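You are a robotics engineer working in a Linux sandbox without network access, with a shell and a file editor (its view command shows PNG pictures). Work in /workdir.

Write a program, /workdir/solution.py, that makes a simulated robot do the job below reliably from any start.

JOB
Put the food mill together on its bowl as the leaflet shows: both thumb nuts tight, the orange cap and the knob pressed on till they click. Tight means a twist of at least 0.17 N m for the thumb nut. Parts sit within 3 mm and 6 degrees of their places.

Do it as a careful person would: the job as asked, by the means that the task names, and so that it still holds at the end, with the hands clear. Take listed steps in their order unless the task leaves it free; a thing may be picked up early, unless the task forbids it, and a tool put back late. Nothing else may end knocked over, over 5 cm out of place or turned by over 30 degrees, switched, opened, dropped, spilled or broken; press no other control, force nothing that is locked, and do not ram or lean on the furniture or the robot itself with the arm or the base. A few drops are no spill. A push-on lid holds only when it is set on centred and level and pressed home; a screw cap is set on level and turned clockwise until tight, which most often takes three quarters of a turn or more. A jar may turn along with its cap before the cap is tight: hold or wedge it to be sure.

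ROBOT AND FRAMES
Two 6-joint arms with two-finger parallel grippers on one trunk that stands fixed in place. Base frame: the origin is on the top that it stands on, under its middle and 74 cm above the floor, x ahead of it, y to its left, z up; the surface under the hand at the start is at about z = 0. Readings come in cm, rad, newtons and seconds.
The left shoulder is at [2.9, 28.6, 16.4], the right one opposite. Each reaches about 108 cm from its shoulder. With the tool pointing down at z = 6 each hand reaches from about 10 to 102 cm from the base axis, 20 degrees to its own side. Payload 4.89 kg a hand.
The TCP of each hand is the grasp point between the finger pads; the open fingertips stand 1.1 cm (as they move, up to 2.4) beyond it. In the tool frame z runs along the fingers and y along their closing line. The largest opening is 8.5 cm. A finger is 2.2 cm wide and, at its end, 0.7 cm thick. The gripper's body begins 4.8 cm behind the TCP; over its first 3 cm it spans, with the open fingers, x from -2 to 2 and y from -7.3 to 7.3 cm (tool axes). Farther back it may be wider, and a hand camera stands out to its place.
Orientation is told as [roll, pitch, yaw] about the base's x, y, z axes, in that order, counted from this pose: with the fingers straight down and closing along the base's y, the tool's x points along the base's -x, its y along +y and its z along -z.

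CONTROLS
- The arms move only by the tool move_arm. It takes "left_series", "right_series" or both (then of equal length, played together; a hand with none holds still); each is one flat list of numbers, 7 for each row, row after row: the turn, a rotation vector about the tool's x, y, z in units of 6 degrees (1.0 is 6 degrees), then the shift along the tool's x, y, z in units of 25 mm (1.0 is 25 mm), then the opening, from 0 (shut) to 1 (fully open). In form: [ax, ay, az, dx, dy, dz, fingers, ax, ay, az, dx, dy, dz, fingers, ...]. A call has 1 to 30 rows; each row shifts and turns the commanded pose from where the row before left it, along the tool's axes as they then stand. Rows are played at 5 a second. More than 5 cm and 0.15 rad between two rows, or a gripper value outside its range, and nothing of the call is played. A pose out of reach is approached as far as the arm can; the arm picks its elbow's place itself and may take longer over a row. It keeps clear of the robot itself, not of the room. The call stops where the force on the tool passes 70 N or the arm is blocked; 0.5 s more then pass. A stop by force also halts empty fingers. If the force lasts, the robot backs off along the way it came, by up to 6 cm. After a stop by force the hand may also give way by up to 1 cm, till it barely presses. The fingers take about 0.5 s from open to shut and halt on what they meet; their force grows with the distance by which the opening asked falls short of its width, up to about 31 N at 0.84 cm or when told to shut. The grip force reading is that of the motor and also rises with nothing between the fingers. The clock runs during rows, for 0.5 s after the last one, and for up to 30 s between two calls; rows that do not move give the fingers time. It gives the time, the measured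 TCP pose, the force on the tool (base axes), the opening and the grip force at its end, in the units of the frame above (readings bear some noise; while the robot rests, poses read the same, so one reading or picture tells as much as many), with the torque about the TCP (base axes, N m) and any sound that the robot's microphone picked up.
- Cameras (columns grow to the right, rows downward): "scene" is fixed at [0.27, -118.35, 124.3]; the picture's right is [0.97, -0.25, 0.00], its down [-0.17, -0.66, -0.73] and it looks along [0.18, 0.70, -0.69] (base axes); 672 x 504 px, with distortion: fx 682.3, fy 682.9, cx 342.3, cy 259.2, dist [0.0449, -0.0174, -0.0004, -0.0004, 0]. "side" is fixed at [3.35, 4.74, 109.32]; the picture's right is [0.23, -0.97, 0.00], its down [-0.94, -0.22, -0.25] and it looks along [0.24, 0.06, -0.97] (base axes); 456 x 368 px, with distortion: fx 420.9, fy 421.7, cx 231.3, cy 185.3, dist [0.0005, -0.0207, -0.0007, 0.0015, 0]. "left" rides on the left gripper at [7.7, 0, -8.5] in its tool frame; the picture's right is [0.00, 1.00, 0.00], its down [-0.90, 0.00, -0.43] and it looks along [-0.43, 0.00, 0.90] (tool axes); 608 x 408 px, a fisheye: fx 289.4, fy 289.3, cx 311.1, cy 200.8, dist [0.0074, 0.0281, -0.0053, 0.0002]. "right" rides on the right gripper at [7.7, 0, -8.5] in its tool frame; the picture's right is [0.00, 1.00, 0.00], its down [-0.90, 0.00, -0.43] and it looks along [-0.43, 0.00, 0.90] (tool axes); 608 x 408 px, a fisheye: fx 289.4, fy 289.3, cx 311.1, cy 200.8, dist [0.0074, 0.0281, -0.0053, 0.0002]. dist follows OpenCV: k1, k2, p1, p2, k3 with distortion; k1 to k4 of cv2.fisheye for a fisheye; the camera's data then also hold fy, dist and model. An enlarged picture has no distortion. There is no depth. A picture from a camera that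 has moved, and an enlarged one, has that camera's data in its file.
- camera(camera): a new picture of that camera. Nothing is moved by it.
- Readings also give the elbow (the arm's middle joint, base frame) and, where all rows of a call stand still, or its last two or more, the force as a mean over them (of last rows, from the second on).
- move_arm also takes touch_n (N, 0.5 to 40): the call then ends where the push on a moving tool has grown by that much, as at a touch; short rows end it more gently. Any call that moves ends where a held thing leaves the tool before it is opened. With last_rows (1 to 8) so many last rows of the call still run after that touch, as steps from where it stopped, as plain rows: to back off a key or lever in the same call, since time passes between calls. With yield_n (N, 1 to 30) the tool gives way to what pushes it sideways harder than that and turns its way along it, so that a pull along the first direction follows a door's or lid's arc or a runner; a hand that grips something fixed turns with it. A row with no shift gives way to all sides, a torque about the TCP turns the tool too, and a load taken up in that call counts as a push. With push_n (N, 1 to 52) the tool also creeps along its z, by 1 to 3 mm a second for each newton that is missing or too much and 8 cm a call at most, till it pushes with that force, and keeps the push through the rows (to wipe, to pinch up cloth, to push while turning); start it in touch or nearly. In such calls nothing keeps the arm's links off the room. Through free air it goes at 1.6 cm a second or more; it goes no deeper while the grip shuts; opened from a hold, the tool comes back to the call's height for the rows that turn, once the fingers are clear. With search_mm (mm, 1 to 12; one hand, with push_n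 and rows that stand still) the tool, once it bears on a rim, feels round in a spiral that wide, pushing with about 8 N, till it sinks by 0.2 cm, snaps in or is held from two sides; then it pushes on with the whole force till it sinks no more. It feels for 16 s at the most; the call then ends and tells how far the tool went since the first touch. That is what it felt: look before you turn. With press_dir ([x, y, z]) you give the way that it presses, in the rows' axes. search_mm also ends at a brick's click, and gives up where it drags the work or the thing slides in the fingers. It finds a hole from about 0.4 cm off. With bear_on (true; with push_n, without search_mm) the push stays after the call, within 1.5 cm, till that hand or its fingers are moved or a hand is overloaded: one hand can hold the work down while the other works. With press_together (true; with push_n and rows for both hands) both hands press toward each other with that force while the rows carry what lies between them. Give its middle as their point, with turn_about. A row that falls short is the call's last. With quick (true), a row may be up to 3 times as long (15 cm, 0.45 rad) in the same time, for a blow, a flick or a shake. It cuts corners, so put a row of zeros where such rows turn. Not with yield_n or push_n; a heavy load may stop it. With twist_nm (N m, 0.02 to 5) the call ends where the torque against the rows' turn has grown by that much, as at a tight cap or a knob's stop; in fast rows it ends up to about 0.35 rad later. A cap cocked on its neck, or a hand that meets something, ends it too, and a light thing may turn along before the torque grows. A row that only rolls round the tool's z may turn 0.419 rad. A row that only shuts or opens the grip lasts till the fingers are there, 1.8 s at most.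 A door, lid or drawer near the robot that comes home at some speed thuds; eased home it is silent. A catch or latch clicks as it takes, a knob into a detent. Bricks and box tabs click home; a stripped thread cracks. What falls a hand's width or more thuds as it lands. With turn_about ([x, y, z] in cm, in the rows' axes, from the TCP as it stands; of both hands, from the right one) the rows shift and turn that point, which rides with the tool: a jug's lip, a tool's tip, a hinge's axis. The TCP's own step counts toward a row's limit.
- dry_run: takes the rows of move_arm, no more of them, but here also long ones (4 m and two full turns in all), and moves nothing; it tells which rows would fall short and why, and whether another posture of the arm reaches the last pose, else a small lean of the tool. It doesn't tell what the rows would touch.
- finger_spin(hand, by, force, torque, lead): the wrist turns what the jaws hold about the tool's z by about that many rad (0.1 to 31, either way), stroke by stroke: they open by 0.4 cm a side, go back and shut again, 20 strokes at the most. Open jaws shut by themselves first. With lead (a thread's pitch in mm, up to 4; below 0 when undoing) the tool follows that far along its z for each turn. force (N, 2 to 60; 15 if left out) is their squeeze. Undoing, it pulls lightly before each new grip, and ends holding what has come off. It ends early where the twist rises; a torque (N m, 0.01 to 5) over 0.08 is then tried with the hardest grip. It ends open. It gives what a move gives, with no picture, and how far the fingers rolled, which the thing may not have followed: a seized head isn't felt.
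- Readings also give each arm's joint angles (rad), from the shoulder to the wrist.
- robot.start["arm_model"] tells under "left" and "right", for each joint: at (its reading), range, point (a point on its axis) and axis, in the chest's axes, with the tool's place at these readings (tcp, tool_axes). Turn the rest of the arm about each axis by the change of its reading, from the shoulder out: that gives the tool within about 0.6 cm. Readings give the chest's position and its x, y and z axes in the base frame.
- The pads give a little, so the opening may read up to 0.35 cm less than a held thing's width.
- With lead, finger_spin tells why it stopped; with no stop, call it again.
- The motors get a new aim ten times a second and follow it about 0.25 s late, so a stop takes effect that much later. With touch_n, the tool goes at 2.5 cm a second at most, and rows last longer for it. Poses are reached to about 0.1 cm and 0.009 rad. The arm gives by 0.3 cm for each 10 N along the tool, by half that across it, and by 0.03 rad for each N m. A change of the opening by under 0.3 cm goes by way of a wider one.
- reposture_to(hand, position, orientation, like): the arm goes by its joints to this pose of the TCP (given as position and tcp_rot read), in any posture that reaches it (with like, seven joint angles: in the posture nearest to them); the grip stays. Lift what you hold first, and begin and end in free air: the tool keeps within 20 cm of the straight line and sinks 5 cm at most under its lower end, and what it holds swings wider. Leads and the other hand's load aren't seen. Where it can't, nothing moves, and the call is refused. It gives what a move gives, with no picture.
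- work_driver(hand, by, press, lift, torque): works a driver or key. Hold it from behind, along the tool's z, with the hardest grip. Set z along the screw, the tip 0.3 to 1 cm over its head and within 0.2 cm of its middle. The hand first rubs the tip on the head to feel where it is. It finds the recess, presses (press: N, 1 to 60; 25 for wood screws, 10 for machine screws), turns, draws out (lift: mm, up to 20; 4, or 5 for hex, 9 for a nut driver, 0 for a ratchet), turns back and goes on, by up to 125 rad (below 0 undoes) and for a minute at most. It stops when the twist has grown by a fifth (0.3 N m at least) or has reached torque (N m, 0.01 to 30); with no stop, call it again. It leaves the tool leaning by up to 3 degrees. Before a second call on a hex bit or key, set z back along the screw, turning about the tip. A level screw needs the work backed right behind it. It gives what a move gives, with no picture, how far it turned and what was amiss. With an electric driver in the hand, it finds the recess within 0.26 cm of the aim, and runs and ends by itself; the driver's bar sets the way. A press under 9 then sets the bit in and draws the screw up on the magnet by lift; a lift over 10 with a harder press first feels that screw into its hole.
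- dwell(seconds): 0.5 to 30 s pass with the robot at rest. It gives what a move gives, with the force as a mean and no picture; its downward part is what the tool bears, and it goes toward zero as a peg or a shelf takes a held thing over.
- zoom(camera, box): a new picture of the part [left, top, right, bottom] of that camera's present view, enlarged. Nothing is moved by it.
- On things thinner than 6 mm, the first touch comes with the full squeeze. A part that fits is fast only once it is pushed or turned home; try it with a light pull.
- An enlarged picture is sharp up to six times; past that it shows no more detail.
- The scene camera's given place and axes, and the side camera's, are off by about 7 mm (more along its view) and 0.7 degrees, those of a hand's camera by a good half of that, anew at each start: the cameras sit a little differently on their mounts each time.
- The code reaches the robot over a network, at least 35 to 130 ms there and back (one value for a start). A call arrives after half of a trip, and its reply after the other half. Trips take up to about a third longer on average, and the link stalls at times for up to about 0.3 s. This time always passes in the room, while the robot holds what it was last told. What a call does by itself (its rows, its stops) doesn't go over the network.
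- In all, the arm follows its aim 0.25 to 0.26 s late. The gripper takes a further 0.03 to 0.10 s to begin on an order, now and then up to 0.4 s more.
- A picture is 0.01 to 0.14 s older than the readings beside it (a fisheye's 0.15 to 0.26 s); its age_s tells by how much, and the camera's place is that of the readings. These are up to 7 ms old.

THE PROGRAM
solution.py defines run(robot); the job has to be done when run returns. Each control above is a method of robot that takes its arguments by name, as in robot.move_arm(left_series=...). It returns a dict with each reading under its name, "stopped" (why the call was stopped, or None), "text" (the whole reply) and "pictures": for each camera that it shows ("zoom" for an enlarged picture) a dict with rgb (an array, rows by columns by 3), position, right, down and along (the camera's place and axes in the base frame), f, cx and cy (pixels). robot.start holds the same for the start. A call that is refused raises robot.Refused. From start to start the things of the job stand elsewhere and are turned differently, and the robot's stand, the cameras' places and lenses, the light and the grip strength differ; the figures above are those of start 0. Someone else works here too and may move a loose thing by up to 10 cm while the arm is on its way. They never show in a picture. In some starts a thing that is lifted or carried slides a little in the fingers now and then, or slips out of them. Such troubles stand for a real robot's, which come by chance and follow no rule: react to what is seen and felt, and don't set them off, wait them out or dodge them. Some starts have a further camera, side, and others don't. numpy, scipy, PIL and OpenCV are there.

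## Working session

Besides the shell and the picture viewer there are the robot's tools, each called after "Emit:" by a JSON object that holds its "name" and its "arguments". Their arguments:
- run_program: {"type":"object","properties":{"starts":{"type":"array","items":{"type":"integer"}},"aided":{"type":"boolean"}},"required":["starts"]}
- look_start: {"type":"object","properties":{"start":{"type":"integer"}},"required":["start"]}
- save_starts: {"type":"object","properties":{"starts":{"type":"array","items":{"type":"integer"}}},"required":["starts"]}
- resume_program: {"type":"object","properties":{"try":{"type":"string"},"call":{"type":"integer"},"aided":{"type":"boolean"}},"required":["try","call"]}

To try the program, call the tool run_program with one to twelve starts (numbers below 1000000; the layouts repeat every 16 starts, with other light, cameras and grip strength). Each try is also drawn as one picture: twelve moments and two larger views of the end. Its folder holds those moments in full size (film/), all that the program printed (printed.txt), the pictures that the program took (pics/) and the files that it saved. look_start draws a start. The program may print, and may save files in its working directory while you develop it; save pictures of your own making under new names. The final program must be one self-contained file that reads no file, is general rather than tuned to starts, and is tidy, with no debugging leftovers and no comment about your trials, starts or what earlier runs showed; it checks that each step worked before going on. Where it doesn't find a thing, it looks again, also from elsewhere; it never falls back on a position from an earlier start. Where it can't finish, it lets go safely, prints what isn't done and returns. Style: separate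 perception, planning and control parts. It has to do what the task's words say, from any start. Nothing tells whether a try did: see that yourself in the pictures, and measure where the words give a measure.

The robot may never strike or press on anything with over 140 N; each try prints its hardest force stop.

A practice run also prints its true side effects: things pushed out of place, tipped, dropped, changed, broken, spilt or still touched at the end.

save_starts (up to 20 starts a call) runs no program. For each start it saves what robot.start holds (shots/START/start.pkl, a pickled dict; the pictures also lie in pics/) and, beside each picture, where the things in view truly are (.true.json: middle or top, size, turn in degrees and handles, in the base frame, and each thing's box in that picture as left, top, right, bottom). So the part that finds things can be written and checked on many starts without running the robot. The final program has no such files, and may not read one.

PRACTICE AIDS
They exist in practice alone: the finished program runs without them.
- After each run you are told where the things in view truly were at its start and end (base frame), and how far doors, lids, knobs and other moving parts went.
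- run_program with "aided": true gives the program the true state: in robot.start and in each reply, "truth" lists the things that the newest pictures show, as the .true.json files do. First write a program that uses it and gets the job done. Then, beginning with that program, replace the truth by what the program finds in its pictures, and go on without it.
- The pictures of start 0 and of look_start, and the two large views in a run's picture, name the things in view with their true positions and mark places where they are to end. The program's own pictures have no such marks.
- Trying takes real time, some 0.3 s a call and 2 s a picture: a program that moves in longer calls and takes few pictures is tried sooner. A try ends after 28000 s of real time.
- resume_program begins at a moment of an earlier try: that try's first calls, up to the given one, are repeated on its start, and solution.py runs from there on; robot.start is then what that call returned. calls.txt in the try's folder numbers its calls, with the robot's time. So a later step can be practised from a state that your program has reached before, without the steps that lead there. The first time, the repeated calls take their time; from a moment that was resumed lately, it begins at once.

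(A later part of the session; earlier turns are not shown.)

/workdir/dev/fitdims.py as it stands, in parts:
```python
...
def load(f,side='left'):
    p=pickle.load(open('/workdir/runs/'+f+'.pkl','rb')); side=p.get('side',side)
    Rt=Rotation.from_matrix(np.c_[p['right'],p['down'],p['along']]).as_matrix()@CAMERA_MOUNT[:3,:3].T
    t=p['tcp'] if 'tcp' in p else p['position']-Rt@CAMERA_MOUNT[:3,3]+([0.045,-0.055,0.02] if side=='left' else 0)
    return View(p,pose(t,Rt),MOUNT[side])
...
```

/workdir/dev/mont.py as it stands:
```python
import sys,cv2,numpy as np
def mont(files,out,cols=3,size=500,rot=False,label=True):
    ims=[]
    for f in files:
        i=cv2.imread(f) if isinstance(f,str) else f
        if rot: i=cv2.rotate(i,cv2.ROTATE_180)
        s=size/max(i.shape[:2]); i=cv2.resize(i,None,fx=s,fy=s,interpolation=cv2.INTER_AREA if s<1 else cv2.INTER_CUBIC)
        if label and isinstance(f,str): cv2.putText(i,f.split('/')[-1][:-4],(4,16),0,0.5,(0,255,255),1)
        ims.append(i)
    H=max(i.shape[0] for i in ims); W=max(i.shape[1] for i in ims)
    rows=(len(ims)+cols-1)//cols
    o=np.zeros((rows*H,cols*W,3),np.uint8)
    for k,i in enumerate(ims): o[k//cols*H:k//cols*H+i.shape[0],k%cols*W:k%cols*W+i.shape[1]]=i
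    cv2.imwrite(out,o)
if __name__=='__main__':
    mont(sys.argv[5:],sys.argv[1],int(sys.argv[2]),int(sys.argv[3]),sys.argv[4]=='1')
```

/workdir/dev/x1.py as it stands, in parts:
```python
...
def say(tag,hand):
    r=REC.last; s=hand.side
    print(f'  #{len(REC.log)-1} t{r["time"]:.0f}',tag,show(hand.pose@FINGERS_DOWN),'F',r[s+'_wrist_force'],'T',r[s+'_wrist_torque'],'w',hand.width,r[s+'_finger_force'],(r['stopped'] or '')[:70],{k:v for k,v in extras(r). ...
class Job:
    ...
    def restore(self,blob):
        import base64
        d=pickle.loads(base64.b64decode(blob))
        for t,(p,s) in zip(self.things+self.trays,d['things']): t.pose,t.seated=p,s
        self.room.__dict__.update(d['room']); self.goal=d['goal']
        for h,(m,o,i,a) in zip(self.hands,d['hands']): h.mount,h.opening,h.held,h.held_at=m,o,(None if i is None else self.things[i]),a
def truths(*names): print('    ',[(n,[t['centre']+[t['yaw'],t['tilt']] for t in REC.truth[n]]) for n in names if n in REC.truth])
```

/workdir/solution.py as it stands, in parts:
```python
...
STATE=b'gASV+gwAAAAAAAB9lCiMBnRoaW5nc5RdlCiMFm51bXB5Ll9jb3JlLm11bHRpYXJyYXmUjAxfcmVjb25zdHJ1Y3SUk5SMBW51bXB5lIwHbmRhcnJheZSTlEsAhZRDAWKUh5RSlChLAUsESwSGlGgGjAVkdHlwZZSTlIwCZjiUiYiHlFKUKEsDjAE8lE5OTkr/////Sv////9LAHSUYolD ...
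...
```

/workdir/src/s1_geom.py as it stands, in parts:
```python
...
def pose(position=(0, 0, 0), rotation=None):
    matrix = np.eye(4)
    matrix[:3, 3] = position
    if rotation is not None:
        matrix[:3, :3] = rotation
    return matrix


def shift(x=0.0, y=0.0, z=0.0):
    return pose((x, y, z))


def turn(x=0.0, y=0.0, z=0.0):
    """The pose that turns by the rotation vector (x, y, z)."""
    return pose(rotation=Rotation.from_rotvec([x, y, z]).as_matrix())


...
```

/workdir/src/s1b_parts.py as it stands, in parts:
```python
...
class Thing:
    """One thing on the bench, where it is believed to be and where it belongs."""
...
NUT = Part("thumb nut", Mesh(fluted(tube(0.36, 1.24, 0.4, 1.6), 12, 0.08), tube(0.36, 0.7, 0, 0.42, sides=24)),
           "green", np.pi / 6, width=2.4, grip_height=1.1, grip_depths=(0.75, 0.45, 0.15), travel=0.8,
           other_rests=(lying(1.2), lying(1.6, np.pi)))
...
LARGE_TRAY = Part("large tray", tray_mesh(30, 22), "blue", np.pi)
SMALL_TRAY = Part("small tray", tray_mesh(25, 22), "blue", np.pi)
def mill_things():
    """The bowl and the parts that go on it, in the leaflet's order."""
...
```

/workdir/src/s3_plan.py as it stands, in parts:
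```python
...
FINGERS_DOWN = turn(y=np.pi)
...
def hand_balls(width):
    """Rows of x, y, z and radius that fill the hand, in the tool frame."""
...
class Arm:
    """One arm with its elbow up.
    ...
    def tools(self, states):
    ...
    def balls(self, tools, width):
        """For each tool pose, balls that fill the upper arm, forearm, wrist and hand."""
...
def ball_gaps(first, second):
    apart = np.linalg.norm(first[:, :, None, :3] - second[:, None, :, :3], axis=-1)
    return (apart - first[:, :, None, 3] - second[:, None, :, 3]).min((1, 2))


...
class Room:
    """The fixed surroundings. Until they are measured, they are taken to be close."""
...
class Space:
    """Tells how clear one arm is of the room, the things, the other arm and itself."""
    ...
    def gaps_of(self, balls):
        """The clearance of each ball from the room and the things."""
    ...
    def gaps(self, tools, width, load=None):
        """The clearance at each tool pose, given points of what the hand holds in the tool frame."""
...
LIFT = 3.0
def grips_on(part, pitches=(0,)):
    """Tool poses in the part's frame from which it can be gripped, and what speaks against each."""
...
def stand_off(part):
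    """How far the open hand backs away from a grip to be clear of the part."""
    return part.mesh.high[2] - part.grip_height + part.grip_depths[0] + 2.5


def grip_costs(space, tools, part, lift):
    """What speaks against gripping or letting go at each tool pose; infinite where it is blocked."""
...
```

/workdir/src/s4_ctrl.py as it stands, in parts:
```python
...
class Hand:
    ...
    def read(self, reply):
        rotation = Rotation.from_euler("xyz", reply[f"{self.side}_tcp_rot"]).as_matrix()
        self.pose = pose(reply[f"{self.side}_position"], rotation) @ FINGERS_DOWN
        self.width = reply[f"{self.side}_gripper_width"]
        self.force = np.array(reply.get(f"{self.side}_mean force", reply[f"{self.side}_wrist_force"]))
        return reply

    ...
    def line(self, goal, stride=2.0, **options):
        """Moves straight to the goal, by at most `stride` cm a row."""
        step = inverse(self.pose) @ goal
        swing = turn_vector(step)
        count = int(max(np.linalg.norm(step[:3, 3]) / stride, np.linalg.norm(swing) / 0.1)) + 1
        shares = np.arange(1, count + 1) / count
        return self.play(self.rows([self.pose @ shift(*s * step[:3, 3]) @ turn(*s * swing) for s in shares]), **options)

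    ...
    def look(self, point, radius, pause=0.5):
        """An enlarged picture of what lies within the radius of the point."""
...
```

```bash
cd /workdir; cat dev/x1.py dev/y4.py dev/wrap.py dev/mk.py dev/pr.sh dev/lib.py dev/shots.py
```

```text
NAMES={'puree bowl':BOWL,'mill hopper':HOPPER,'sieve disc':SIEVE,'mill paddle':PADDLE,'spacer sleeve':SLEEVE,'bridge bar':BRIDGE,'thumb nut':NUT,'mill crank':CRANK,'shaft cap':CAP,'crank knob':KNOB,'hopper tray':LARGE_TRAY,'crank tray':SMALL_TRAY}
def true_poses(part):
    name=[n for n,p in NAMES.items() if p is part][0]
    return [upright(t['centre'],np.radians(t['yaw']))@turn(y=np.radians(t['tilt']) if part is CRANK else 0)@shift(*-part.mesh.middle) for t in REC.truth.get(name,[])]
def tru(thing):
    ps=true_poses(thing.part)
    return show(min(ps,key=lambda p:np.linalg.norm(p[:3,3]-thing.pose[:3,3]))) if ps else None
def extras(r): return {k:v for k,v in r.items() if k not in KNOWN}
KNOWN=set(['stopped','text','time','chest position','chest axes','truth','pictures']+[h+k for h in('left','right') for k in('_position','_tcp_rot','_wrist_force','_wrist_torque','_gripper_width','_finger_force','_joint angles','_elbow'," joints allow a turn about the tool's z of")])
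def say(tag,hand):
    r=REC.last; s=hand.side
    print(f'  #{len(REC.log)-1} t{r["time"]:.0f}',tag,show(hand.pose@FINGERS_DOWN),'F',r[s+'_wrist_force'],'T',r[s+'_wrist_torque'],'w',hand.width,r[s+'_finger_force'],(r['stopped'] or '')[:70],{k:v for k,v in extras(r).items() if 'mean' not in k and 'stopped' not in k} or '')
class Job:
    def __init__(self, robot):
        self.robot=robot
        self.left, self.right = self.hands = Hand(robot,"left"), Hand(robot,"right")
        self.room = Room()
        self.things = mill_things()
        self.trays = [Thing(LARGE_TRAY), Thing(SMALL_TRAY)]
    def other(self,hand): return self.left if hand is self.right else self.right
    def space(self, hand):
        other=self.other(hand)
        balls=np.concatenate(other.arm.balls(other.pose[None],other.opening)[0],1)[0]
        return Space(hand.arm,self.room,[t for t in self.things+self.trays if t.pose is not None and t is not hand.held],balls)
    def go(self,hand,goal):
        load=None
        if hand.held:
            cloud=hand.held.part.mesh.cloud; load=apply(hand.held_at,cloud[::len(cloud)//250+1])
        hand.follow(plan_route(self.space(hand),hand.pose,goal,max(hand.opening,hand.width),load))
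    def park(self,hand):
        self.go(hand,shift(32,40 if hand is self.left else -42,28)@FINGERS_DOWN)
    def view(self,hand,thing,tilt,avoid=(),distance=None):
        size=thing.part.mesh.radius
        tool=plan_viewpoint(self.space(hand),hand.pose,thing.middle,size,distance or 16+size,tilt,hand.opening,avoid)
        self.go(hand,tool); return hand.look(thing.middle,size*1.05+0.8)
    def spread(self,part,xy=.5,z=.2,lean=.05,yaw=.1): return (xy,xy,z,lean,lean,yaw if part.period else 1e-4)
    def measure(self,hand,thing):
        views=[]
        for tilt in (.3,.8):
            views.append(self.view(hand,thing,tilt,[v.eye for v in views]))
            thing.pose,q=fit_pose(thing.part,thing.pose,views,self.spread(thing.part))
        print('measure',thing.part.name,show(thing.pose),q,'| true',tru(thing)); return views
    def calibrate(self,hand,thing):
        views=[]
        for tilt in (.2,.8,.5,.8):
            views.append(self.view(hand,thing,tilt,[v.eye for v in views]))
        hand.mount,thing.pose,q=fit_mount(thing.part,thing.pose,views,self.spread(thing.part,1,.02,.003))
        print('mount',hand.side,err(inverse(CAMERA_MOUNT)@hand.mount),show(thing.pose),q)
    def goals(self,thing,yaw=None):
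        seat=thing.host.pose@thing.seat
        if thing.part is HOPPER: return [upright(seat[:3,3],np.pi)]
        seat=upright(seat[:3,3],yaw_of(thing.host.pose))
        if thing.part is PADDLE: return [upright(seat[:3,3],yaw_of(self.things[1].pose))]
        period=thing.part.period or np.pi/6
        return [seat@turn(z=a) for a in np.arange(0,6.28,period)]
    def in_hand(self,hand,tag):
        thing=hand.held; guess=hand.pose@hand.held_at; m=thing.part.mesh
        view=hand.look(apply(guess,m.middle),m.radius*1.05+.8)
        guess=view.tool@hand.held_at
        f,q=fit_pose(thing.part,guess,[view],(.15,.05,.3,.02,.06,.03 if thing.part.period else 1e-4),basis=view.tool@shift(z=1.5))
        new=inverse(view.tool)@f; print('  in hand',tag,err(shift(z=-1.5)@new@inverse(hand.held_at)@shift(z=1.5)),q,show(f),'| true',true_poses(thing.part) and show(min(true_poses(thing.part),key=lambda p:np.linalg.norm(p[:3,3]-f[:3,3]))))
        hand.held_at=new; return view
    def pick(self,hand,thing):
        part=thing.part
        views=self.measure(hand,thing)
        grips,costs=grips_on(part,(0,) if part in(NUT,HOPPER) else (0,15,-15,30,-30)); space=self.space(hand)
        costs=costs+grip_costs(space,thing.pose@grips,part,LIFT)
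        goals=self.goals(thing); order=np.argsort(costs)[:12]
        place=np.array([grip_costs(space,g@grips[order],part,part.travel+1) for g in goals])+costs[order]
        gi,i=np.unravel_index(place.argmin(),place.shape); print('  grip cost',costs[order[i]],place.min())
        if not np.isfinite(place.min()): raise Trouble('no grip')
        grip=grips[order[i]]; self.goal=goals[gi]
        hand.opening=part.width+FINGER_PLAY
        self.go(hand,thing.pose@grip@shift(z=-stand_off(part)))
        v=hand.look(thing.middle,part.mesh.radius*1.05+.8)
        thing.pose,q=fit_pose(part,thing.pose,views+[v],self.spread(part)); print('  pre',show(thing.pose),q)
        tool=thing.pose@grip
        hand.line(tool@shift(z=-1),touch_n=6); hand.line(tool,touch_n=6); say('down '+err(inverse(tool)@hand.pose),hand)
        hand.set_opening(0); say('shut',hand)
        at=inverse(hand.pose)@thing.pose
        at=shift(y=-apply(at,grip[:3,3])[1])@at
        hand.held,hand.held_at=thing,at
        hand.line(shift(z=LIFT)@hand.pose,stride=1); say('lift',hand)
        self.in_hand(hand,'lifted')
    def hover(self,hand):
        thing=hand.held; part=thing.part; up=shift(z=part.travel+1.4)
        self.go(hand,up@self.goal@inverse(hand.held_at))
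        self.in_hand(hand,'hover')
        host=thing.host; m=host.part.mesh
        v=hand.look(host.middle,m.radius*1.05+.5,pause=0)
        v.screen=np.concatenate([v.screen,apply(v.tool@hand.held_at,part.mesh.triangles)]+[apply(t.pose,t.part.mesh.triangles) for t in self.things if (t.seated or t.part is BOWL) and t is not host])
        f,q=fit_pose(host.part,host.pose,[v],self.spread(host.part,.3,.03,.01,.05)); print('  host',host.part.name,err(inverse(host.pose)@f),show(f),q,'| true',tru(host))
        if q[0]>.3: host.pose=f
        seat=host.pose@thing.seat; self.goal=upright(seat[:3,3],yaw_of(self.goal))
        tool=self.goal@inverse(hand.held_at)
        hand.creep_to(shift(z=-.8)@up@tool,hand.held_at[:3,3]); say('hover '+err(inverse(up@tool)@hand.pose),hand)
        return tool
    def lower(self,hand,tool,touch=4):
        stopped=hand.line(shift(z=tool[2,3]-.4-hand.pose[2,3])@hand.pose,stride=.4,touch_n=touch); say('lower '+err(inverse(self.goal)@hand.pose@hand.held_at),hand)
        hand.rest(); say('rest '+err(inverse(self.goal)@hand.pose@hand.held_at),hand)
    def release(self,hand):
        thing=hand.held; thing.pose=self.goal; thing.seated=True
        hand.set_opening(thing.part.width+1.2); hand.held=None; say('open',hand)
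        hand.line(hand.pose@shift(z=-stand_off(thing.part)))
    def seed(self):
        self.room.back,self.room.left=74,70
        t=REC.truth['food mill leaflet'][0]; self.room.leaflet=upright([*t['centre'][:2],0],np.radians(t['yaw']+90))@shift(x=-9.65)
        for t in self.things+self.trays: t.pose=true_poses(t.part)[1 if t is self.things[7] else 0]
    def save(self,tag):
        pickle.dump(dict(things=[(t.pose,t.seated) for t in self.things+self.trays],room=self.room.__dict__,hands=[(h.mount,h.opening,self.things.index(h.held) if h.held else None,h.held_at) for h in self.hands],goal=getattr(self,'goal',None)),open(f'state_{len(REC.log)-1}_{tag}.pkl','wb')); print('SAVED',len(REC.log)-1,tag)
    def restore(self,blob):
        import base64
        d=pickle.loads(base64.b64decode(blob))
        for t,(p,s) in zip(self.things+self.trays,d['things']): t.pose,t.seated=p,s
        self.room.__dict__.update(d['room']); self.goal=d['goal']
        for h,(m,o,i,a) in zip(self.hands,d['hands']): h.mount,h.opening,h.held,h.held_at=m,o,(None if i is None else self.things[i]),a
def truths(*names): print('    ',[(n,[t['centre']+[t['yaw'],t['tilt']] for t in REC.truth[n]]) for n in names if n in REC.truth])
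def run(robot):
    job=Job(robot); job.restore(STATE); L,R=job.hands; T=job.things
    job.release(R); job.measure(R,T[5]); job.measure(R,T[1]); T[0].pose=upright([27.6,8.8,0])
    job.pick(R,T[7]); tool=job.hover(R); job.save('hover'); job.lower(R,tool,3); job.save('on')
    v=R.look(job.goal[:3,3],2.5); truths('thumb nut','mill hopper','puree bowl')
    for by in (3.1,6,10):
        R.read(robot.finger_spin(hand='right',by=by,force=15,lead=1.5)); say('spin',R); print(REC.last['text'][:400].replace('\n',' | '))
        v=R.look(job.goal[:3,3],2.5); truths('thumb nut','mill hopper','puree bowl')


# ---- development wrapper ----
import pickle, time, traceback
np.set_printoptions(precision=3, suppress=True, linewidth=170)
def show(T): return '['+' '.join('%.2f'%x for x in T[:3,3])+'] lean(%.1f %.1f) yaw %.1f'%(*np.degrees(T[:2,2]),np.degrees(yaw_of(T)))
def err(T): return 'd[%.3f %.3f %.3f] r[%.2f %.2f %.2f]'%(*T[:3,3],*np.degrees(turn_vector(T)))
def pack(r):
    r=dict(r)
    if r.get('pictures'):
        r['pictures']={k:dict(p,rgb=cv2.imencode('.png',p['rgb'])[1]) for k,p in r['pictures'].items()}
    return r
class Recorder:
    def __init__(s,robot):
        s._r=robot; s.start=robot.start; s.Refused=robot.Refused; s.log=[('start',{},pack(robot.start))]; s.last=robot.start; s.truth={}; s.note(robot.start); s.pics=0
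    def note(s,r):
        for n in {t['name'] for t in r.get('truth',[]) or []}: s.truth[n]=[t for t in r['truth'] if t['name']==n]
    def __getattr__(s,name):
        def call(**k):
            r=getattr(s._r,name)(**k); s.log.append((name,k,pack(r))); s.note(r)
            if 'time' in r: s.last=r
            if r.get('pictures'): s.pics+=1
            return r
        return call
_run=run
def run(robot):
    global REC
    REC=rec=Recorder(robot); t=time.process_time()
    try: _run(rec)
    except Exception: traceback.print_exc(); print(traceback.format_exc()[-1500:])
    finally:
        pickle.dump(rec.log,open('log.pkl','wb')); print('calls',len(rec.log),'pics',rec.pics,'sim',rec.last['time'],'cpu %.0f'%(time.process_time()-t))
import sys,glob,base64
out=''.join(open(f).read() for f in sorted(glob.glob('/workdir/src/s[1-4]*.py')))
out=out.replace('start["pictures"][side]','dict(f=289.4,cx=311.1,cy=200.8,rgb=np.zeros((408,608,3)))').replace('np.add(start["chest position"], start["arm_model"][side]["point"][0])','(5.99,42 if side=="left" else -42,16.41)')
out+=open('/workdir/dev/x1.py').read()
out+='\nSTATE=%r\n'%base64.b64encode(open(sys.argv[2],'rb').read())
out+=open(sys.argv[1]).read()+open('/workdir/dev/wrap.py').read()
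open('/workdir/solution.py','w').write(out)
d=$(ls -d /workdir/runs/* | tail -1); cut -c1-${1:-250} $d/printed.txt | sed "s/{'left_mean force.*//; s/stopped in row \([0-9]*\).*/STOP\1/"
import glob,sys,pickle,time
sys.path.insert(0,'/workdir/dev')
for f in sorted(glob.glob('/workdir/src/s*.py')): exec(compile(open(f).read(),f,'exec'))
np.set_printoptions(precision=3,suppress=True,linewidth=160)
from mont import mont
import shots
def oldload(f,side='left',mount=None):
    p=pickle.load(open('/workdir/runs/'+f+'.pkl','rb'))
    Rt=Rotation.from_matrix(np.c_[p['right'],p['down'],p['along']]).as_matrix()@CAMERA_MOUNT[:3,:3].T
    return View(p,pose(p['tcp'],Rt),CAMERA_MOUNT if mount is None else mount)
def draw(mesh,frame,view,im=None,col=(0,0,255)):
    if im is None: im=np.clip(view.rgb[:,:,::-1]*1.2,0,255).astype(np.uint8).copy()
    o=Outline(mesh,frame,view)
    for u in o.pixels(frame): cv2.circle(im,(int(round(u[0]*8)),int(round(u[1]*8))),8,col,-1,cv2.LINE_AA,3)
    return im
def show(T): return '['+' '.join('%.3f'%x for x in T[:3,3])+'] lean(%.1f %.1f) yaw %.1f'%(*np.degrees(T[:2,2]),np.degrees(yaw_of(T)))
def err(T): return 'd[%.3f %.3f %.3f] r[%.2f %.2f %.2f]'%(*T[:3,3],*np.degrees(turn_vector(T)))
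import pickle,json,glob
def truth(s):
    th={}
    for f in glob.glob(f'/workdir/shots/{s}/pics/*.true.json'):
        for t in json.load(open(f))['things']:
            th[(t['name'],tuple(t['centre']))]=t
    return [th[k] for k in sorted(th)]
def start(s): return pickle.load(open(f'/workdir/shots/{s}/start.pkl','rb'))
```

Emit:
{"name": "resume_program", "arguments": {"try": "010_start0", "call": 209, "aided": true}}

```text
start 0: the program ran to its end; ended at 372 s after 20 calls; force stops 0; side effects: none; picture: runs/012_start0/film.png
truly, at the start (base frame, cm): puree bowl middle [27.5, 8.9, 3.5], turned 100.0 degrees; mill hopper middle [42.8, 44.4, 4.6], turned 131.0 degrees; sieve disc middle [35.6, 24.8, 1.7], turned -90.0 degrees; mill paddle middle [12.3, -10.9, 4.7], turned 161.0 degrees; spacer sleeve middle [25.8, -35.4, 1.8], turned -9.0 degrees; bridge bar middle [35.0, -18.0, 1.6], turned -90.0 degrees; mill crank middle [42.7, 1.8, 1.2], turned -59.0 degrees; thumb nut middle [50.6, -18.3, 0.8], turned 64.0 degrees; thumb nut middle [44.4, 12.8, 0.8], turned -160.0 degrees; shaft cap middle [30.6, -34.2, 0.8], turned 89.0 degrees; crank knob middle [26.9, -2.2, 1.7], turned 168.0 degrees; crank tray middle [38.0, -18.0, 1.2], turned -90.0 degrees; food mill leaflet middle [62.5, 7.4, 13.3], turned -91.0 degrees; hopper tray middle [39.6, 33.7, 0.6], turned -90.0 degrees
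truly, at the end (base frame, cm): puree bowl middle [27.7, 8.8, 3.5], turned 93.0 degrees; mill hopper middle [27.7, 12.3, 9.4], turned -180.0 degrees; sieve disc middle [27.8, 9.0, 6.9], turned -119.0 degrees; mill paddle middle [28.9, 9.0, 10.6], turned -180.0 degrees; spacer sleeve middle [27.7, 9.0, 10.4], turned 61.0 degrees; bridge bar middle [27.9, 8.9, 12.5], turned -180.0 degrees; mill crank middle [42.7, 1.8, 1.2], turned -59.0 degrees; thumb nut middle [50.6, -18.3, 0.8], turned 64.0 degrees; thumb nut middle [44.4, 12.8, 0.8], turned -160.0 degrees; shaft cap middle [30.6, -34.2, 0.8], turned 89.0 degrees; crank knob middle [26.9, -2.2, 1.7], turned 168.0 degrees; food mill leaflet middle [62.5, 7.4, 13.3], turned -91.0 degrees; hopper tray middle [39.6, 33.7, 0.6], turned -90.0 degrees; crank tray middle [38.0, -18.0, 1.2], turned -90.0 degrees
  #1 t346 open [27.83 8.92 14.72] lean(-0.6 0.0) yaw 0.0 F [0.0, -0.1, 0.6] T [0.01, 0.01, 0.02] w 3.58 0.1  
measure bridge bar [27.85 8.94 12.21] lean(0.1 -0.3) yaw -179.7 [0.895 0.748] | true [27.90 8.90 12.20] lean(0.0 0.0) yaw -180.0
measure hopper [27.72 8.89 5.27] lean(0.4 0.2) yaw -179.3 [0.469 0.534] | true [27.70 8.84 5.24] lean(0.0 0.0) yaw -180.0
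measure thumb nut [44.39 12.86 0.00] lean(0.4 0.3) yaw -152.3 [0.614 0.464] | true [44.40 12.80 0.00] lean(0.0 0.0) yaw -160.0
  grip cost inf inf
Traceback (most recent call last):
  File "solution.py", line 1005, in run
    try: _run(rec)
         ~~~~^^^^^
  File "solution.py", line 972, in run
    job.pick(R,T[7]); tool=job.hover(R); job.save('hover'); job.lower(R,tool,3); job.save('on')
    ~~~~~~~~^^^^^^^^
  File "solution.py", line 920, in pick
    if not np.isfinite(place.min()): raise Trouble('no grip')
                                     ^^^^^^^^^^^^^^^^^^^^^^^^
<run_path>.Trouble: no grip
Traceback (most recent call last):
  File "solution.py", line 1005, in run
    try: _run(rec)
         ~~~~^^^^^
  File "solution.py", line 972, in run
    job.pick(R,T[7]); tool=job.hover(R); job.save('hover'); job.lower(R,tool,3); job.save('on')
    ~~~~~~~~^^^^^^^^
  File "solution.py", line 920, in pick
    if not np.isfinite(place.min()): raise Trouble('no grip')
                                     ^^^^^^^^^^^^^^^^^^^^^^^^
<run_path>.Trouble: no grip

calls 21 pics 6 sim 371.6 cpu 4
```

```bash
cd /workdir; cat > dev/t1.py <<'E'
exec(open('/workdir/dev/lib.py').read())
d=pickle.load(open('runs/009_start0/state_60_hover.pkl','rb'))
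T=mill_things()+[Thing(LARGE_TRAY),Thing(SMALL_TRAY)]
for t,(p,s) in zip(T,d['things']): t.pose=p
T[5].pose=T[1].pose@T[5].seat
room=Room(); room.__dict__.update(d['room'])
arm=Arm((5.99,-42,16.41)); o=Arm((5.99,42,16.41))
ob=np.concatenate(o.balls((shift(32,40,28)@FINGERS_DOWN)[None],8)[0],1)[0]
sp=Space(arm,room,T,ob)
for n in (6,7):
    g,c=grips_on(NUT); tools=T[n].pose@g[::3]
    (u,f,j,h),r=arm.balls(tools,4.1)
    print(T[n].pose[:3,3]); print('reached',r*1); print('arm',sp.gaps_of(np.concatenate([u[:,6:],f,j],1)).min(1)); print('hand',sp.gaps_of(h).min(1),sp.gaps_of(h).argmin(1)); print(sp.gaps(tools,4.1))
    print(grip_costs(sp,T[n].pose@g,NUT,LIFT).reshape(-1,3).T)
print(hand_balls(4.1)[-12:])
E
python3 dev/t1.py
```

```text
[ 50.6 -18.3   0. ]
reached [1 1 1 1 1 1 1 1 0 0 1 1 1 1 1 1 1 1 1 1 1 1 1 1]
arm [1.02 1.02 1.02 1.02 1.02 1.02 1.02 1.02 1.02 1.02 1.02 1.02 1.02 1.02 1.02 1.02 1.02 1.02 1.02 1.02 1.02 1.02 1.02 1.02]
hand [-0.461 -0.272 -0.272 -0.36  -0.465 -0.5   -0.52  -0.011  0.262 -0.601 -0.418 -0.506 -0.461 -0.272 -0.272 -0.36  -0.465 -0.5   -0.52  -0.011  0.262 -0.339
 -0.418 -0.506] [ 3  2  1  7  7  3  3  3 16 34 19 23 23 16 17 19 19 23 23 23  2  7  7  3]
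[-0.461 -0.272 -0.272 -0.36  -0.465 -0.5   -0.52  -0.011 -3.    -3.    -0.418 -0.506 -0.461 -0.272 -0.272 -0.36  -0.465 -0.5   -0.52  -0.011  0.262 -0.339
 -0.418 -0.506]
[[inf inf inf inf inf inf inf inf inf inf inf inf inf inf inf inf inf inf inf inf inf inf inf inf]
 [inf inf inf inf inf inf inf inf inf inf inf inf inf inf inf inf inf inf inf inf inf inf inf inf]
 [inf inf inf inf inf inf inf inf inf inf inf inf inf inf inf inf inf inf inf inf inf inf inf inf]]
[44.4 12.8  0. ]
reached [1 0 0 1 1 1 1 1 1 1 1 1 1 1 1 1 1 1 1 1 1 1 1 1]
arm [3. 3. 3. 3. 3. 3. 3. 3. 3. 3. 3. 3. 3. 3. 3. 3. 3. 3. 3. 3. 3. 3. 3. 3.]
hand [ 0.375  0.533  0.533  0.533  0.533  0.533  0.533  0.533  0.533  0.533  0.182 -1.222 -3.202 -2.535 -0.698  0.533  0.533  0.533  0.533  0.533  0.533  0.533
  0.533  0.533] [36  0  0  0  0  0  0  0  0  0 34 34 34 34 34  0  0  0  0  0  0  0  0  0]
[ 0.375 -3.    -3.     0.533  0.533  0.533  0.533  0.533  0.533  0.533  0.182 -1.222 -3.202 -2.535 -0.698  0.533  0.533  0.533  0.533  0.533  0.533  0.533
  0.533  0.533]
[[inf inf inf inf inf inf inf inf inf inf inf inf inf inf inf inf inf inf inf inf inf inf inf inf]
 [inf inf inf inf inf inf inf inf inf inf inf inf inf inf inf inf inf inf inf inf inf inf inf inf]
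 [inf inf inf inf inf inf inf inf inf inf inf inf inf inf inf inf inf inf inf inf inf inf inf inf]]
[[  0.5    -2.7    -0.639   0.65 ]
 [  0.5    -2.7    -1.539   0.65 ]
 [ -1.     -3.05   -3.339   1.1  ]
 [  1.     -3.05   -3.339   1.1  ]
 [  0.     -3.95   -3.139   1.4  ]
 [  0.     -5.25   -4.839   1.7  ]
 [  0.     -4.6    -7.6     2.6  ]
 [  0.      0.     -7.2     2.6  ]
 [  0.      0.    -10.      4.6  ]
 [  8.5     0.    -10.2     3.4  ]
 [  5.5     0.    -11.5     2.8  ]
 [ -4.7     0.    -10.      3.2  ]]
```

```bash
cd /workdir; cat >> dev/t1.py <<'E'
print('----')
for moved in (tools@shift(z=-stand_off(NUT)), shift(z=3)@tools, shift(z=1.5)@tools):
    (upper,fore,joint,hand),r=arm.balls(moved[5:6],4.1)
    bulk = np.concatenate([joint, hand[:, hand[0, :, 3] > 1.2], hand[:, :1]], 1)
    print(sp.gaps_of(np.concatenate([upper[:, 6:], fore, joint], 1)),sp.gaps_of(hand).min(1),ball_gaps(bulk, upper) - 1, ball_gaps(bulk[:, joint.shape[1]:], fore) - 1,ball_gaps(np.concatenate([upper[:, -6:], fore, bulk], 1), sp.other_arm[None]) - 2,r)
print(joint, fore)
E
python3 dev/t1.py | sed -n '/----/,$p'
```

```text
----
[[3.    3.    3.    3.    3.    3.    3.    3.    3.    3.    3.    3.    3.    3.    3.    3.    3.    3.    3.    3.    3.    1.543 0.461 3.    3.    3.
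  3.    3.    3.    3.    2.256 3.    3.    3.   ]] [1.657] [25.481] [9.906] [15.043] [ True]
[[3.    3.    3.    3.    3.    3.    3.    3.    3.    3.    3.    3.    3.    3.    3.    3.    3.    3.    3.    3.    3.    2.047 1.053 3.    3.    3.
  3.    3.    3.    3.    2.496 3.    3.    3.   ]] [1.484] [25.5] [9.906] [15.43] [ True]
[[3.   3.   3.   3.   3.   3.   3.   3.   3.   3.   3.   3.   3.   3.   3.   3.   3.   3.   3.   3.   3.   3.   2.33 3.   3.   3.   3.   3.   3.   3.   3.
  3.   3.   3.  ]] [1.143] [25.538] [9.906] [16.26] [ True]
[[[47.722 -5.259 28.394  4.6  ]
  [44.286 -1.627 28.394  4.6  ]
  [40.849  2.004 28.394  4.6  ]
  [37.412  5.636 28.394  4.6  ]
  [35.684  4.552 28.394  4.6  ]
  [38.59   7.301 28.394  4.6  ]
  [41.495 10.051 28.394  4.6  ]
  [44.4   12.8   28.394  4.6  ]
  [44.4   12.8   30.394  4.6  ]
  [44.4   12.8   26.061  4.6  ]
  [44.4   12.8   21.727  4.6  ]
  [44.4   12.8   17.394  4.6  ]]] [[[ 23.367 -25.555  51.536   4.5  ]
  [ 26.24  -22.836  48.643   4.5  ]
  [ 29.112 -20.117  45.75    4.5  ]
  [ 31.985 -17.399  42.858   4.5  ]
  [ 34.857 -14.68   39.965   4.5  ]
  [ 37.73  -11.962  37.072   4.5  ]
  [ 40.603  -9.243  34.179   4.5  ]
  [ 43.475  -6.525  31.287   4.5  ]
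  [ 46.348  -3.806  28.394   4.5  ]]]
```

```bash
cd /workdir; sed -i 's/^    job=Job(robot); job.restore(STATE); L,R=job.hands; T=job.things$/&; Room.SILL_DEPTH,Room.SILL_HEIGHTS=22,(35.5,38.5)/' dev/y4.py; cat dev/y4.py | head -3; python3 dev/mk.py dev/y4.py runs/009_start0/state_60_hover.pkl
```

```text
def run(robot):
    job=Job(robot); job.restore(STATE); L,R=job.hands; T=job.things; Room.SILL_DEPTH,Room.SILL_HEIGHTS=22,(35.5,38.5)
    job.release(R); job.measure(R,T[5]); job.measure(R,T[1]); T[0].pose=upright([27.6,8.8,0])
```

Emit:
{"name": "resume_program", "arguments": {"try": "010_start0", "call": 209, "aided": true}}

```text
start 0: the program ran to its end; ended at 494 s after 50 calls; force stops 0; side effects: none; picture: runs/013_start0/film.png
truly, at the start (base frame, cm): puree bowl middle [27.5, 8.9, 3.5], turned 100.0 degrees; mill hopper middle [42.8, 44.4, 4.6], turned 131.0 degrees; sieve disc middle [35.6, 24.8, 1.7], turned -90.0 degrees; mill paddle middle [12.3, -10.9, 4.7], turned 161.0 degrees; spacer sleeve middle [25.8, -35.4, 1.8], turned -9.0 degrees; bridge bar middle [35.0, -18.0, 1.6], turned -90.0 degrees; mill crank middle [42.7, 1.8, 1.2], turned -59.0 degrees; thumb nut middle [50.6, -18.3, 0.8], turned 64.0 degrees; thumb nut middle [44.4, 12.8, 0.8], turned -160.0 degrees; shaft cap middle [30.6, -34.2, 0.8], turned 89.0 degrees; crank knob middle [26.9, -2.2, 1.7], turned 168.0 degrees; crank tray middle [38.0, -18.0, 1.2], turned -90.0 degrees; food mill leaflet middle [62.5, 7.4, 13.3], turned -91.0 degrees; hopper tray middle [39.6, 33.7, 0.6], turned -90.0 degrees
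truly, at the end (base frame, cm): puree bowl middle [27.8, 8.8, 3.5], turned 92.0 degrees; mill hopper middle [27.9, 12.3, 9.4], turned 180.0 degrees; sieve disc middle [27.9, 8.9, 6.9], turned -119.0 degrees; mill paddle middle [29.0, 9.0, 10.6], turned -179.0 degrees; spacer sleeve middle [27.9, 9.0, 10.4], turned 62.0 degrees; bridge bar middle [27.8, 9.0, 12.5], turned 180.0 degrees; mill crank middle [42.7, 1.8, 1.2], turned -59.0 degrees; thumb nut middle [50.6, -18.3, 0.8], turned 64.0 degrees; thumb nut middle [35.5, 8.9, 13.9], turned 164.0 degrees; shaft cap middle [30.6, -34.2, 0.8], turned 89.0 degrees; crank knob middle [26.9, -2.2, 1.7], turned 168.0 degrees; food mill leaflet middle [62.5, 7.4, 13.3], turned -91.0 degrees; hopper tray middle [39.6, 33.7, 0.6], turned -90.0 degrees; crank tray middle [38.0, -18.0, 1.2], turned -90.0 degrees
8, 0.21, 0.03] w 2.38 30.7  
SAVED 39 on
     [('thumb nut', [[50.6, -18.3, 0.8, 64.0, 0], [35.6, 9.1, 14.2, 174.0, 0]]), ('mill hopper', [[27.8, 12.3, 9.4, -178.0, 0]]), ('puree bowl', [[27.7, 8.8, 3.5, 93.0, 0]])]
  #42 t427 spin [35.45 8.93 15.94] lean(-2.9 -1.2) yaw -13.6 F [0.3, 1.1, 0.5] T [0.01, 0.0, -0.03] w 3.56 0.0  {'fingers rolled': 3.107, 'strokes': 3}
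time: 427.0 | left_position: [32.26, 39.93, 28.11] | left_tcp_rot: [0.0, 0.0, -0.005] | left_wrist_force: [0.6, -0.4, -0.5] | left_mean force: [-0.17, -0.02, 0.08] | left_wrist_torque: [0.0, -0.03, 0.04] | left_gripper_width: 2.42 | left_finger_force: 0.1 | left_joint angles: [-0.456, -0.672, 0.0, 2.175, 1.504, 1.571, -0.461] | left_elbow: [-17.47, 29.75, 49.68] | right_position: [35.45, 8.93, 15.94] | right_tcp_rot: [
     [('thumb nut', [[50.6, -18.3, 0.8, 64.0, 0], [35.5, 8.9, 14.1, -2.0, 0]]), ('mill hopper', [[27.7, 12.2, 9.4, -179.0, 0]]), ('puree bowl', [[27.8, 8.8, 3.5, 93.0, 0]])]
  #45 t454 spin [35.49 8.85 15.80] lean(-3.1 -0.8) yaw 2.2 F [0.0, -0.3, 0.7] T [0.01, -0.01, -0.03] w 3.51 0.0  {'fingers rolled': 6.004, 'strokes': 4}
time: 454.3 | left_position: [32.26, 39.93, 28.11] | left_tcp_rot: [0.0, 0.0, -0.005] | left_wrist_force: [-0.4, -0.1, -0.8] | left_mean force: [-0.23, -0.15, 0.05] | left_wrist_torque: [0.02, -0.04, 0.03] | left_gripper_width: 2.42 | left_finger_force: 0.1 | left_joint angles: [-0.456, -0.672, 0.0, 2.175, 1.504, 1.571, -0.461] | left_elbow: [-17.47, 29.75, 49.68] | right_position: [35.49, 8.85, 15.8] | right_tcp_rot: 
     [('thumb nut', [[50.6, -18.3, 0.8, 64.0, 0], [35.6, 8.9, 14.1, 16.0, 0]]), ('mill hopper', [[27.8, 12.3, 9.4, -179.0, 0]]), ('puree bowl', [[27.8, 8.8, 3.5, 93.0, 0]])]
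  #48 t493 spin [35.41 8.91 15.89] lean(-2.9 -0.0) yaw -30.5 F [0.2, -0.3, 1.3] T [0.0, -0.01, 0.02] w 3.51 0.2  {'fingers rolled': 10.001, 'strokes': 5}
time: 493.0 | left_position: [32.26, 39.93, 28.11] | left_tcp_rot: [0.0, 0.0, -0.005] | left_wrist_force: [-0.5, -0.6, -0.9] | left_mean force: [0.12, 0.01, 0.12] | left_wrist_torque: [0.03, 0.0, 0.02] | left_gripper_width: 2.42 | left_finger_force: 0.1 | left_joint angles: [-0.456, -0.672, 0.0, 2.175, 1.504, 1.571, -0.461] | left_elbow: [-17.47, 29.75, 49.68] | right_position: [35.41, 8.91, 15.89] | right_tcp_rot: [0.
     [('thumb nut', [[50.6, -18.3, 0.8, 64.0, 0], [35.5, 8.9, 13.9, 164.0, 0]]), ('mill hopper', [[27.9, 12.3, 9.4, 180.0, 0]]), ('puree bowl', [[27.8, 8.8, 3.5, 92.0, 0]])]
calls 51 pics 14 sim 494.1 cpu 15
```

```bash
cd /workdir; grep -v '^time' runs/013_start0/printed.txt | cut -c1-260 | head -24; ls runs/013_start0/pics | tail -20; cat dev/mont.py
```

```text
  #1 t346 open [27.83 8.92 14.72] lean(-0.6 0.0) yaw 0.0 F [0.0, -0.1, 0.6] T [0.01, 0.01, 0.02] w 3.58 0.1  
measure bridge bar [27.87 8.95 12.18] lean(-0.0 -0.4) yaw -179.8 [0.884 0.724] | true [27.90 8.90 12.20] lean(0.0 0.0) yaw -180.0
measure hopper [27.61 8.75 5.45] lean(1.7 1.2) yaw -179.4 [0.458 0.472] | true [27.70 8.84 5.24] lean(0.0 0.0) yaw -180.0
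measure thumb nut [44.40 12.84 -0.01] lean(0.1 0.7) yaw -152.1 [0.738 0.735] | true [44.40 12.80 0.00] lean(0.0 0.0) yaw -160.0
  grip cost 7.671771772403941 7.732521921597686
  pre [44.41 12.85 -0.01] lean(0.0 0.4) yaw -152.1 [0.678 0.763 0.689]
  #25 t387 down d[0.153 0.069 0.012] r[-0.06 0.03 0.02] [44.30 12.74 2.67] lean(0.1 0.4) yaw 72.9 F [-1.0, 0.4, -0.1] T [-0.02, -0.02, -0.01] w 4.04 0.1  
  #26 t388 shut [44.30 12.74 2.67] lean(0.1 0.4) yaw 72.9 F [-0.1, 0.1, -0.4] T [0.0, -0.01, 0.01] w 2.38 30.3  
  #27 t390 lift [44.41 12.70 5.64] lean(0.1 0.4) yaw 72.9 F [0.3, 0.4, 0.6] T [0.01, 0.01, -0.02] w 2.38 31.0  
  in hand lifted d[0.036 0.000 -0.053] r[-1.42 0.07 -0.89] [0.723] [44.42 12.81 2.99] lean(1.4 -0.1) yaw -151.1 | true [44.40 12.80 3.00] lean(0.0 0.0) yaw -159.0
  in hand hover d[-0.062 0.002 0.094] r[0.49 2.49 -0.37] [0.765] [35.59 9.13 14.94] lean(1.2 2.0) yaw -179.0 | true [35.60 9.10 15.00] lean(0.0 0.0) yaw 173.0
  host hopper d[-0.149 -0.106 -0.008] r[-0.16 0.19 0.80] [27.76 8.86 5.44] lean(1.5 1.0) yaw -178.6 [0.704] | true [27.70 8.84 5.24] lean(0.0 0.0) yaw -180.0
  #37 t407 hover d[0.059 0.031 0.774] r[-0.17 0.14 0.07] [35.43 9.01 16.97] lean(-2.2 -1.2) yaw 44.3 F [-0.7, 0.9, 0.3] T [0.02, -0.02, -0.01] w 2.38 30.5  
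SAVED 37 hover
  #38 t409 lower d[0.025 -0.031 0.483] r[-0.11 -0.30 -0.06] [35.45 9.04 16.03] lean(-2.1 -1.3) yaw 44.3 F [0.6, -0.4, 1.2] T [0.06, 0.04, 0.02] w 2.38 30.4 stopped in row 5 (right hand): the force on the tool changed by as muc 
  #39 t410 rest d[0.027 -0.041 0.493] r[-0.11 -0.13 -0.07] [35.44 9.05 16.04] lean(-2.3 -1.3) yaw 44.3 F [0.2, -0.6, -0.7] T [0.08, 0.21, 0.03] w 2.38 30.7  
SAVED 39 on
     [('thumb nut', [[50.6, -18.3, 0.8, 64.0, 0], [35.6, 9.1, 14.2, 174.0, 0]]), ('mill hopper', [[27.8, 12.3, 9.4, -178.0, 0]]), ('puree bowl', [[27.7, 8.8, 3.5, 93.0, 0]])]
  #42 t427 spin [35.45 8.93 15.94] lean(-2.9 -1.2) yaw -13.6 F [0.3, 1.1, 0.5] T [0.01, 0.0, -0.03] w 3.56 0.0  {'fingers rolled': 3.107, 'strokes': 3}
     [('thumb nut', [[50.6, -18.3, 0.8, 64.0, 0], [35.5, 8.9, 14.1, -2.0, 0]]), ('mill hopper', [[27.7, 12.2, 9.4, -179.0, 0]]), ('puree bowl', [[27.8, 8.8, 3.5, 93.0, 0]])]
  #45 t454 spin [35.49 8.85 15.80] lean(-3.1 -0.8) yaw 2.2 F [0.0, -0.3, 0.7] T [0.01, -0.01, -0.03] w 3.51 0.0  {'fingers rolled': 6.004, 'strokes': 4}
     [('thumb nut', [[50.6, -18.3, 0.8, 64.0, 0], [35.6, 8.9, 14.1, 16.0, 0]]), ('mill hopper', [[27.8, 12.3, 9.4, -179.0, 0]]), ('puree bowl', [[27.8, 8.8, 3.5, 93.0, 0]])]
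  #48 t493 spin [35.41 8.91 15.89] lean(-2.9 -0.0) yaw -30.5 F [0.2, -0.3, 1.3] T [0.0, -0.01, 0.02] w 3.51 0.2  {'fingers rolled': 10.001, 'strokes': 5}
     [('thumb nut', [[50.6, -18.3, 0.8, 64.0, 0], [35.5, 8.9, 13.9, 164.0, 0]]), ('mill hopper', [[27.9, 12.3, 9.4, 180.0, 0]]), ('puree bowl', [[27.8, 8.8, 3.5, 92.0, 0]])]
266_zoom.json
266_zoom.png
269_zoom.json
269_zoom.png
273_zoom.json
273_zoom.png
279_zoom.json
279_zoom.png
283_zoom.json
283_zoom.png
284_zoom.json
284_zoom.png
292_zoom.json
292_zoom.png
296_zoom.json
296_zoom.png
300_zoom.json
300_zoom.png
304_zoom.json
304_zoom.png
import sys,cv2,numpy as np
def mont(files,out,cols=3,size=500,rot=False,label=True):
    ims=[]
    for f in files:
        i=cv2.imread(f) if isinstance(f,str) else f
        if rot: i=cv2.rotate(i,cv2.ROTATE_180)
        s=size/max(i.shape[:2]); i=cv2.resize(i,None,fx=s,fy=s,interpolation=cv2.INTER_AREA if s<1 else cv2.INTER_CUBIC)
        if label and isinstance(f,str): cv2.putText(i,f.split('/')[-1][:-4],(4,16),0,0.5,(0,255,255),1)
        ims.append(i)
    H=max(i.shape[0] for i in ims); W=max(i.shape[1] for i in ims)
    rows=(len(ims)+cols-1)//cols
    o=np.zeros((rows*H,cols*W,3),np.uint8)
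    for k,i in enumerate(ims): o[k//cols*H:k//cols*H+i.shape[0],k%cols*W:k%cols*W+i.shape[1]]=i
    cv2.imwrite(out,o)
if __name__=='__main__':
    mont(sys.argv[5:],sys.argv[1],int(sys.argv[2]),int(sys.argv[3]),sys.argv[4]=='1')
```

```bash
cd /workdir; python3 dev/mont.py v/a.png 3 420 1 $(ls runs/013_start0/pics/*zoom.png | tail -6)
```

```text
(no output)
```

View /workdir/v/a.png

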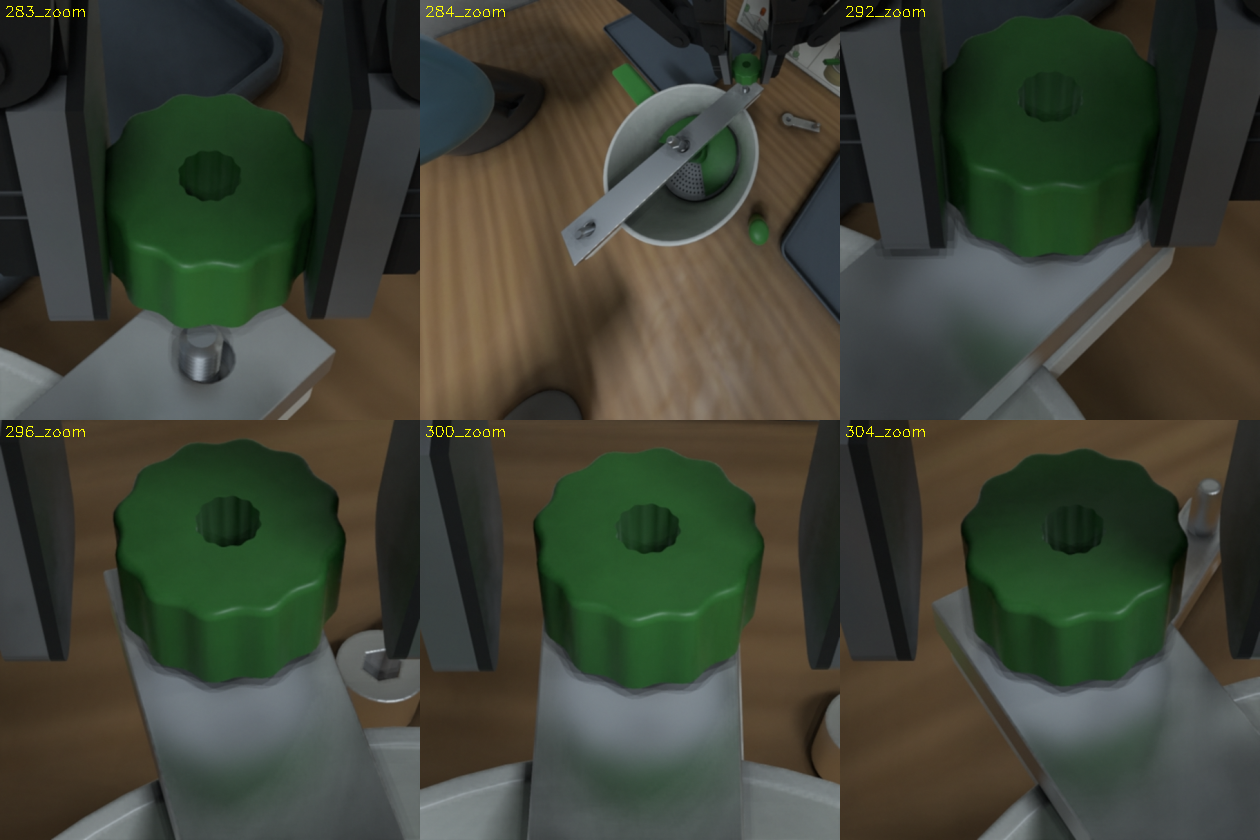

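```bash
cd /workdir; tail -14 runs/013_start0/calls.txt | cut -c1-200; cat > dev/y5.py <<'E'
def run(robot):
    job=Job(robot); job.restore(STATE); L,R=job.hands; T=job.things; Room.SILL_DEPTH,Room.SILL_HEIGHTS=22,(35.5,38.5)
    R.held=None; R.opening=R.width; say('start',R)
    R.line(shift(35.5,8.9,15.6)@turn(z=-.3)@FINGERS_DOWN); say('level',R)
    for by,tq in ((31,.25),(31,.25),(3,.25)):
        r=R.read(robot.finger_spin(hand='right',by=by,force=15,lead=1.0,torque=tq)); say('spin',R); print(r['stopped'], [x for x in r['text'].split('\n') if not x.startswith(('left','right','chest'))])
        v=R.look(job.goal[:3,3],2.5); truths('thumb nut','mill hopper','puree bowl')
E
python3 dev/mk.py dev/y5.py runs/013_start0/state_39_on.pkl
```

```text
246 407.3 s move_arm
247 408.9 s move_arm
248 410.0 s dwell
249 411.0 s dwell
250 411.1 s zoom
251 427.0 s finger_spin
252 428.1 s dwell
253 428.2 s zoom
254 454.3 s finger_spin
255 455.5 s dwell
256 455.6 s zoom
257 493.0 s finger_spin
258 494.1 s dwell
259 494.2 s zoom
```

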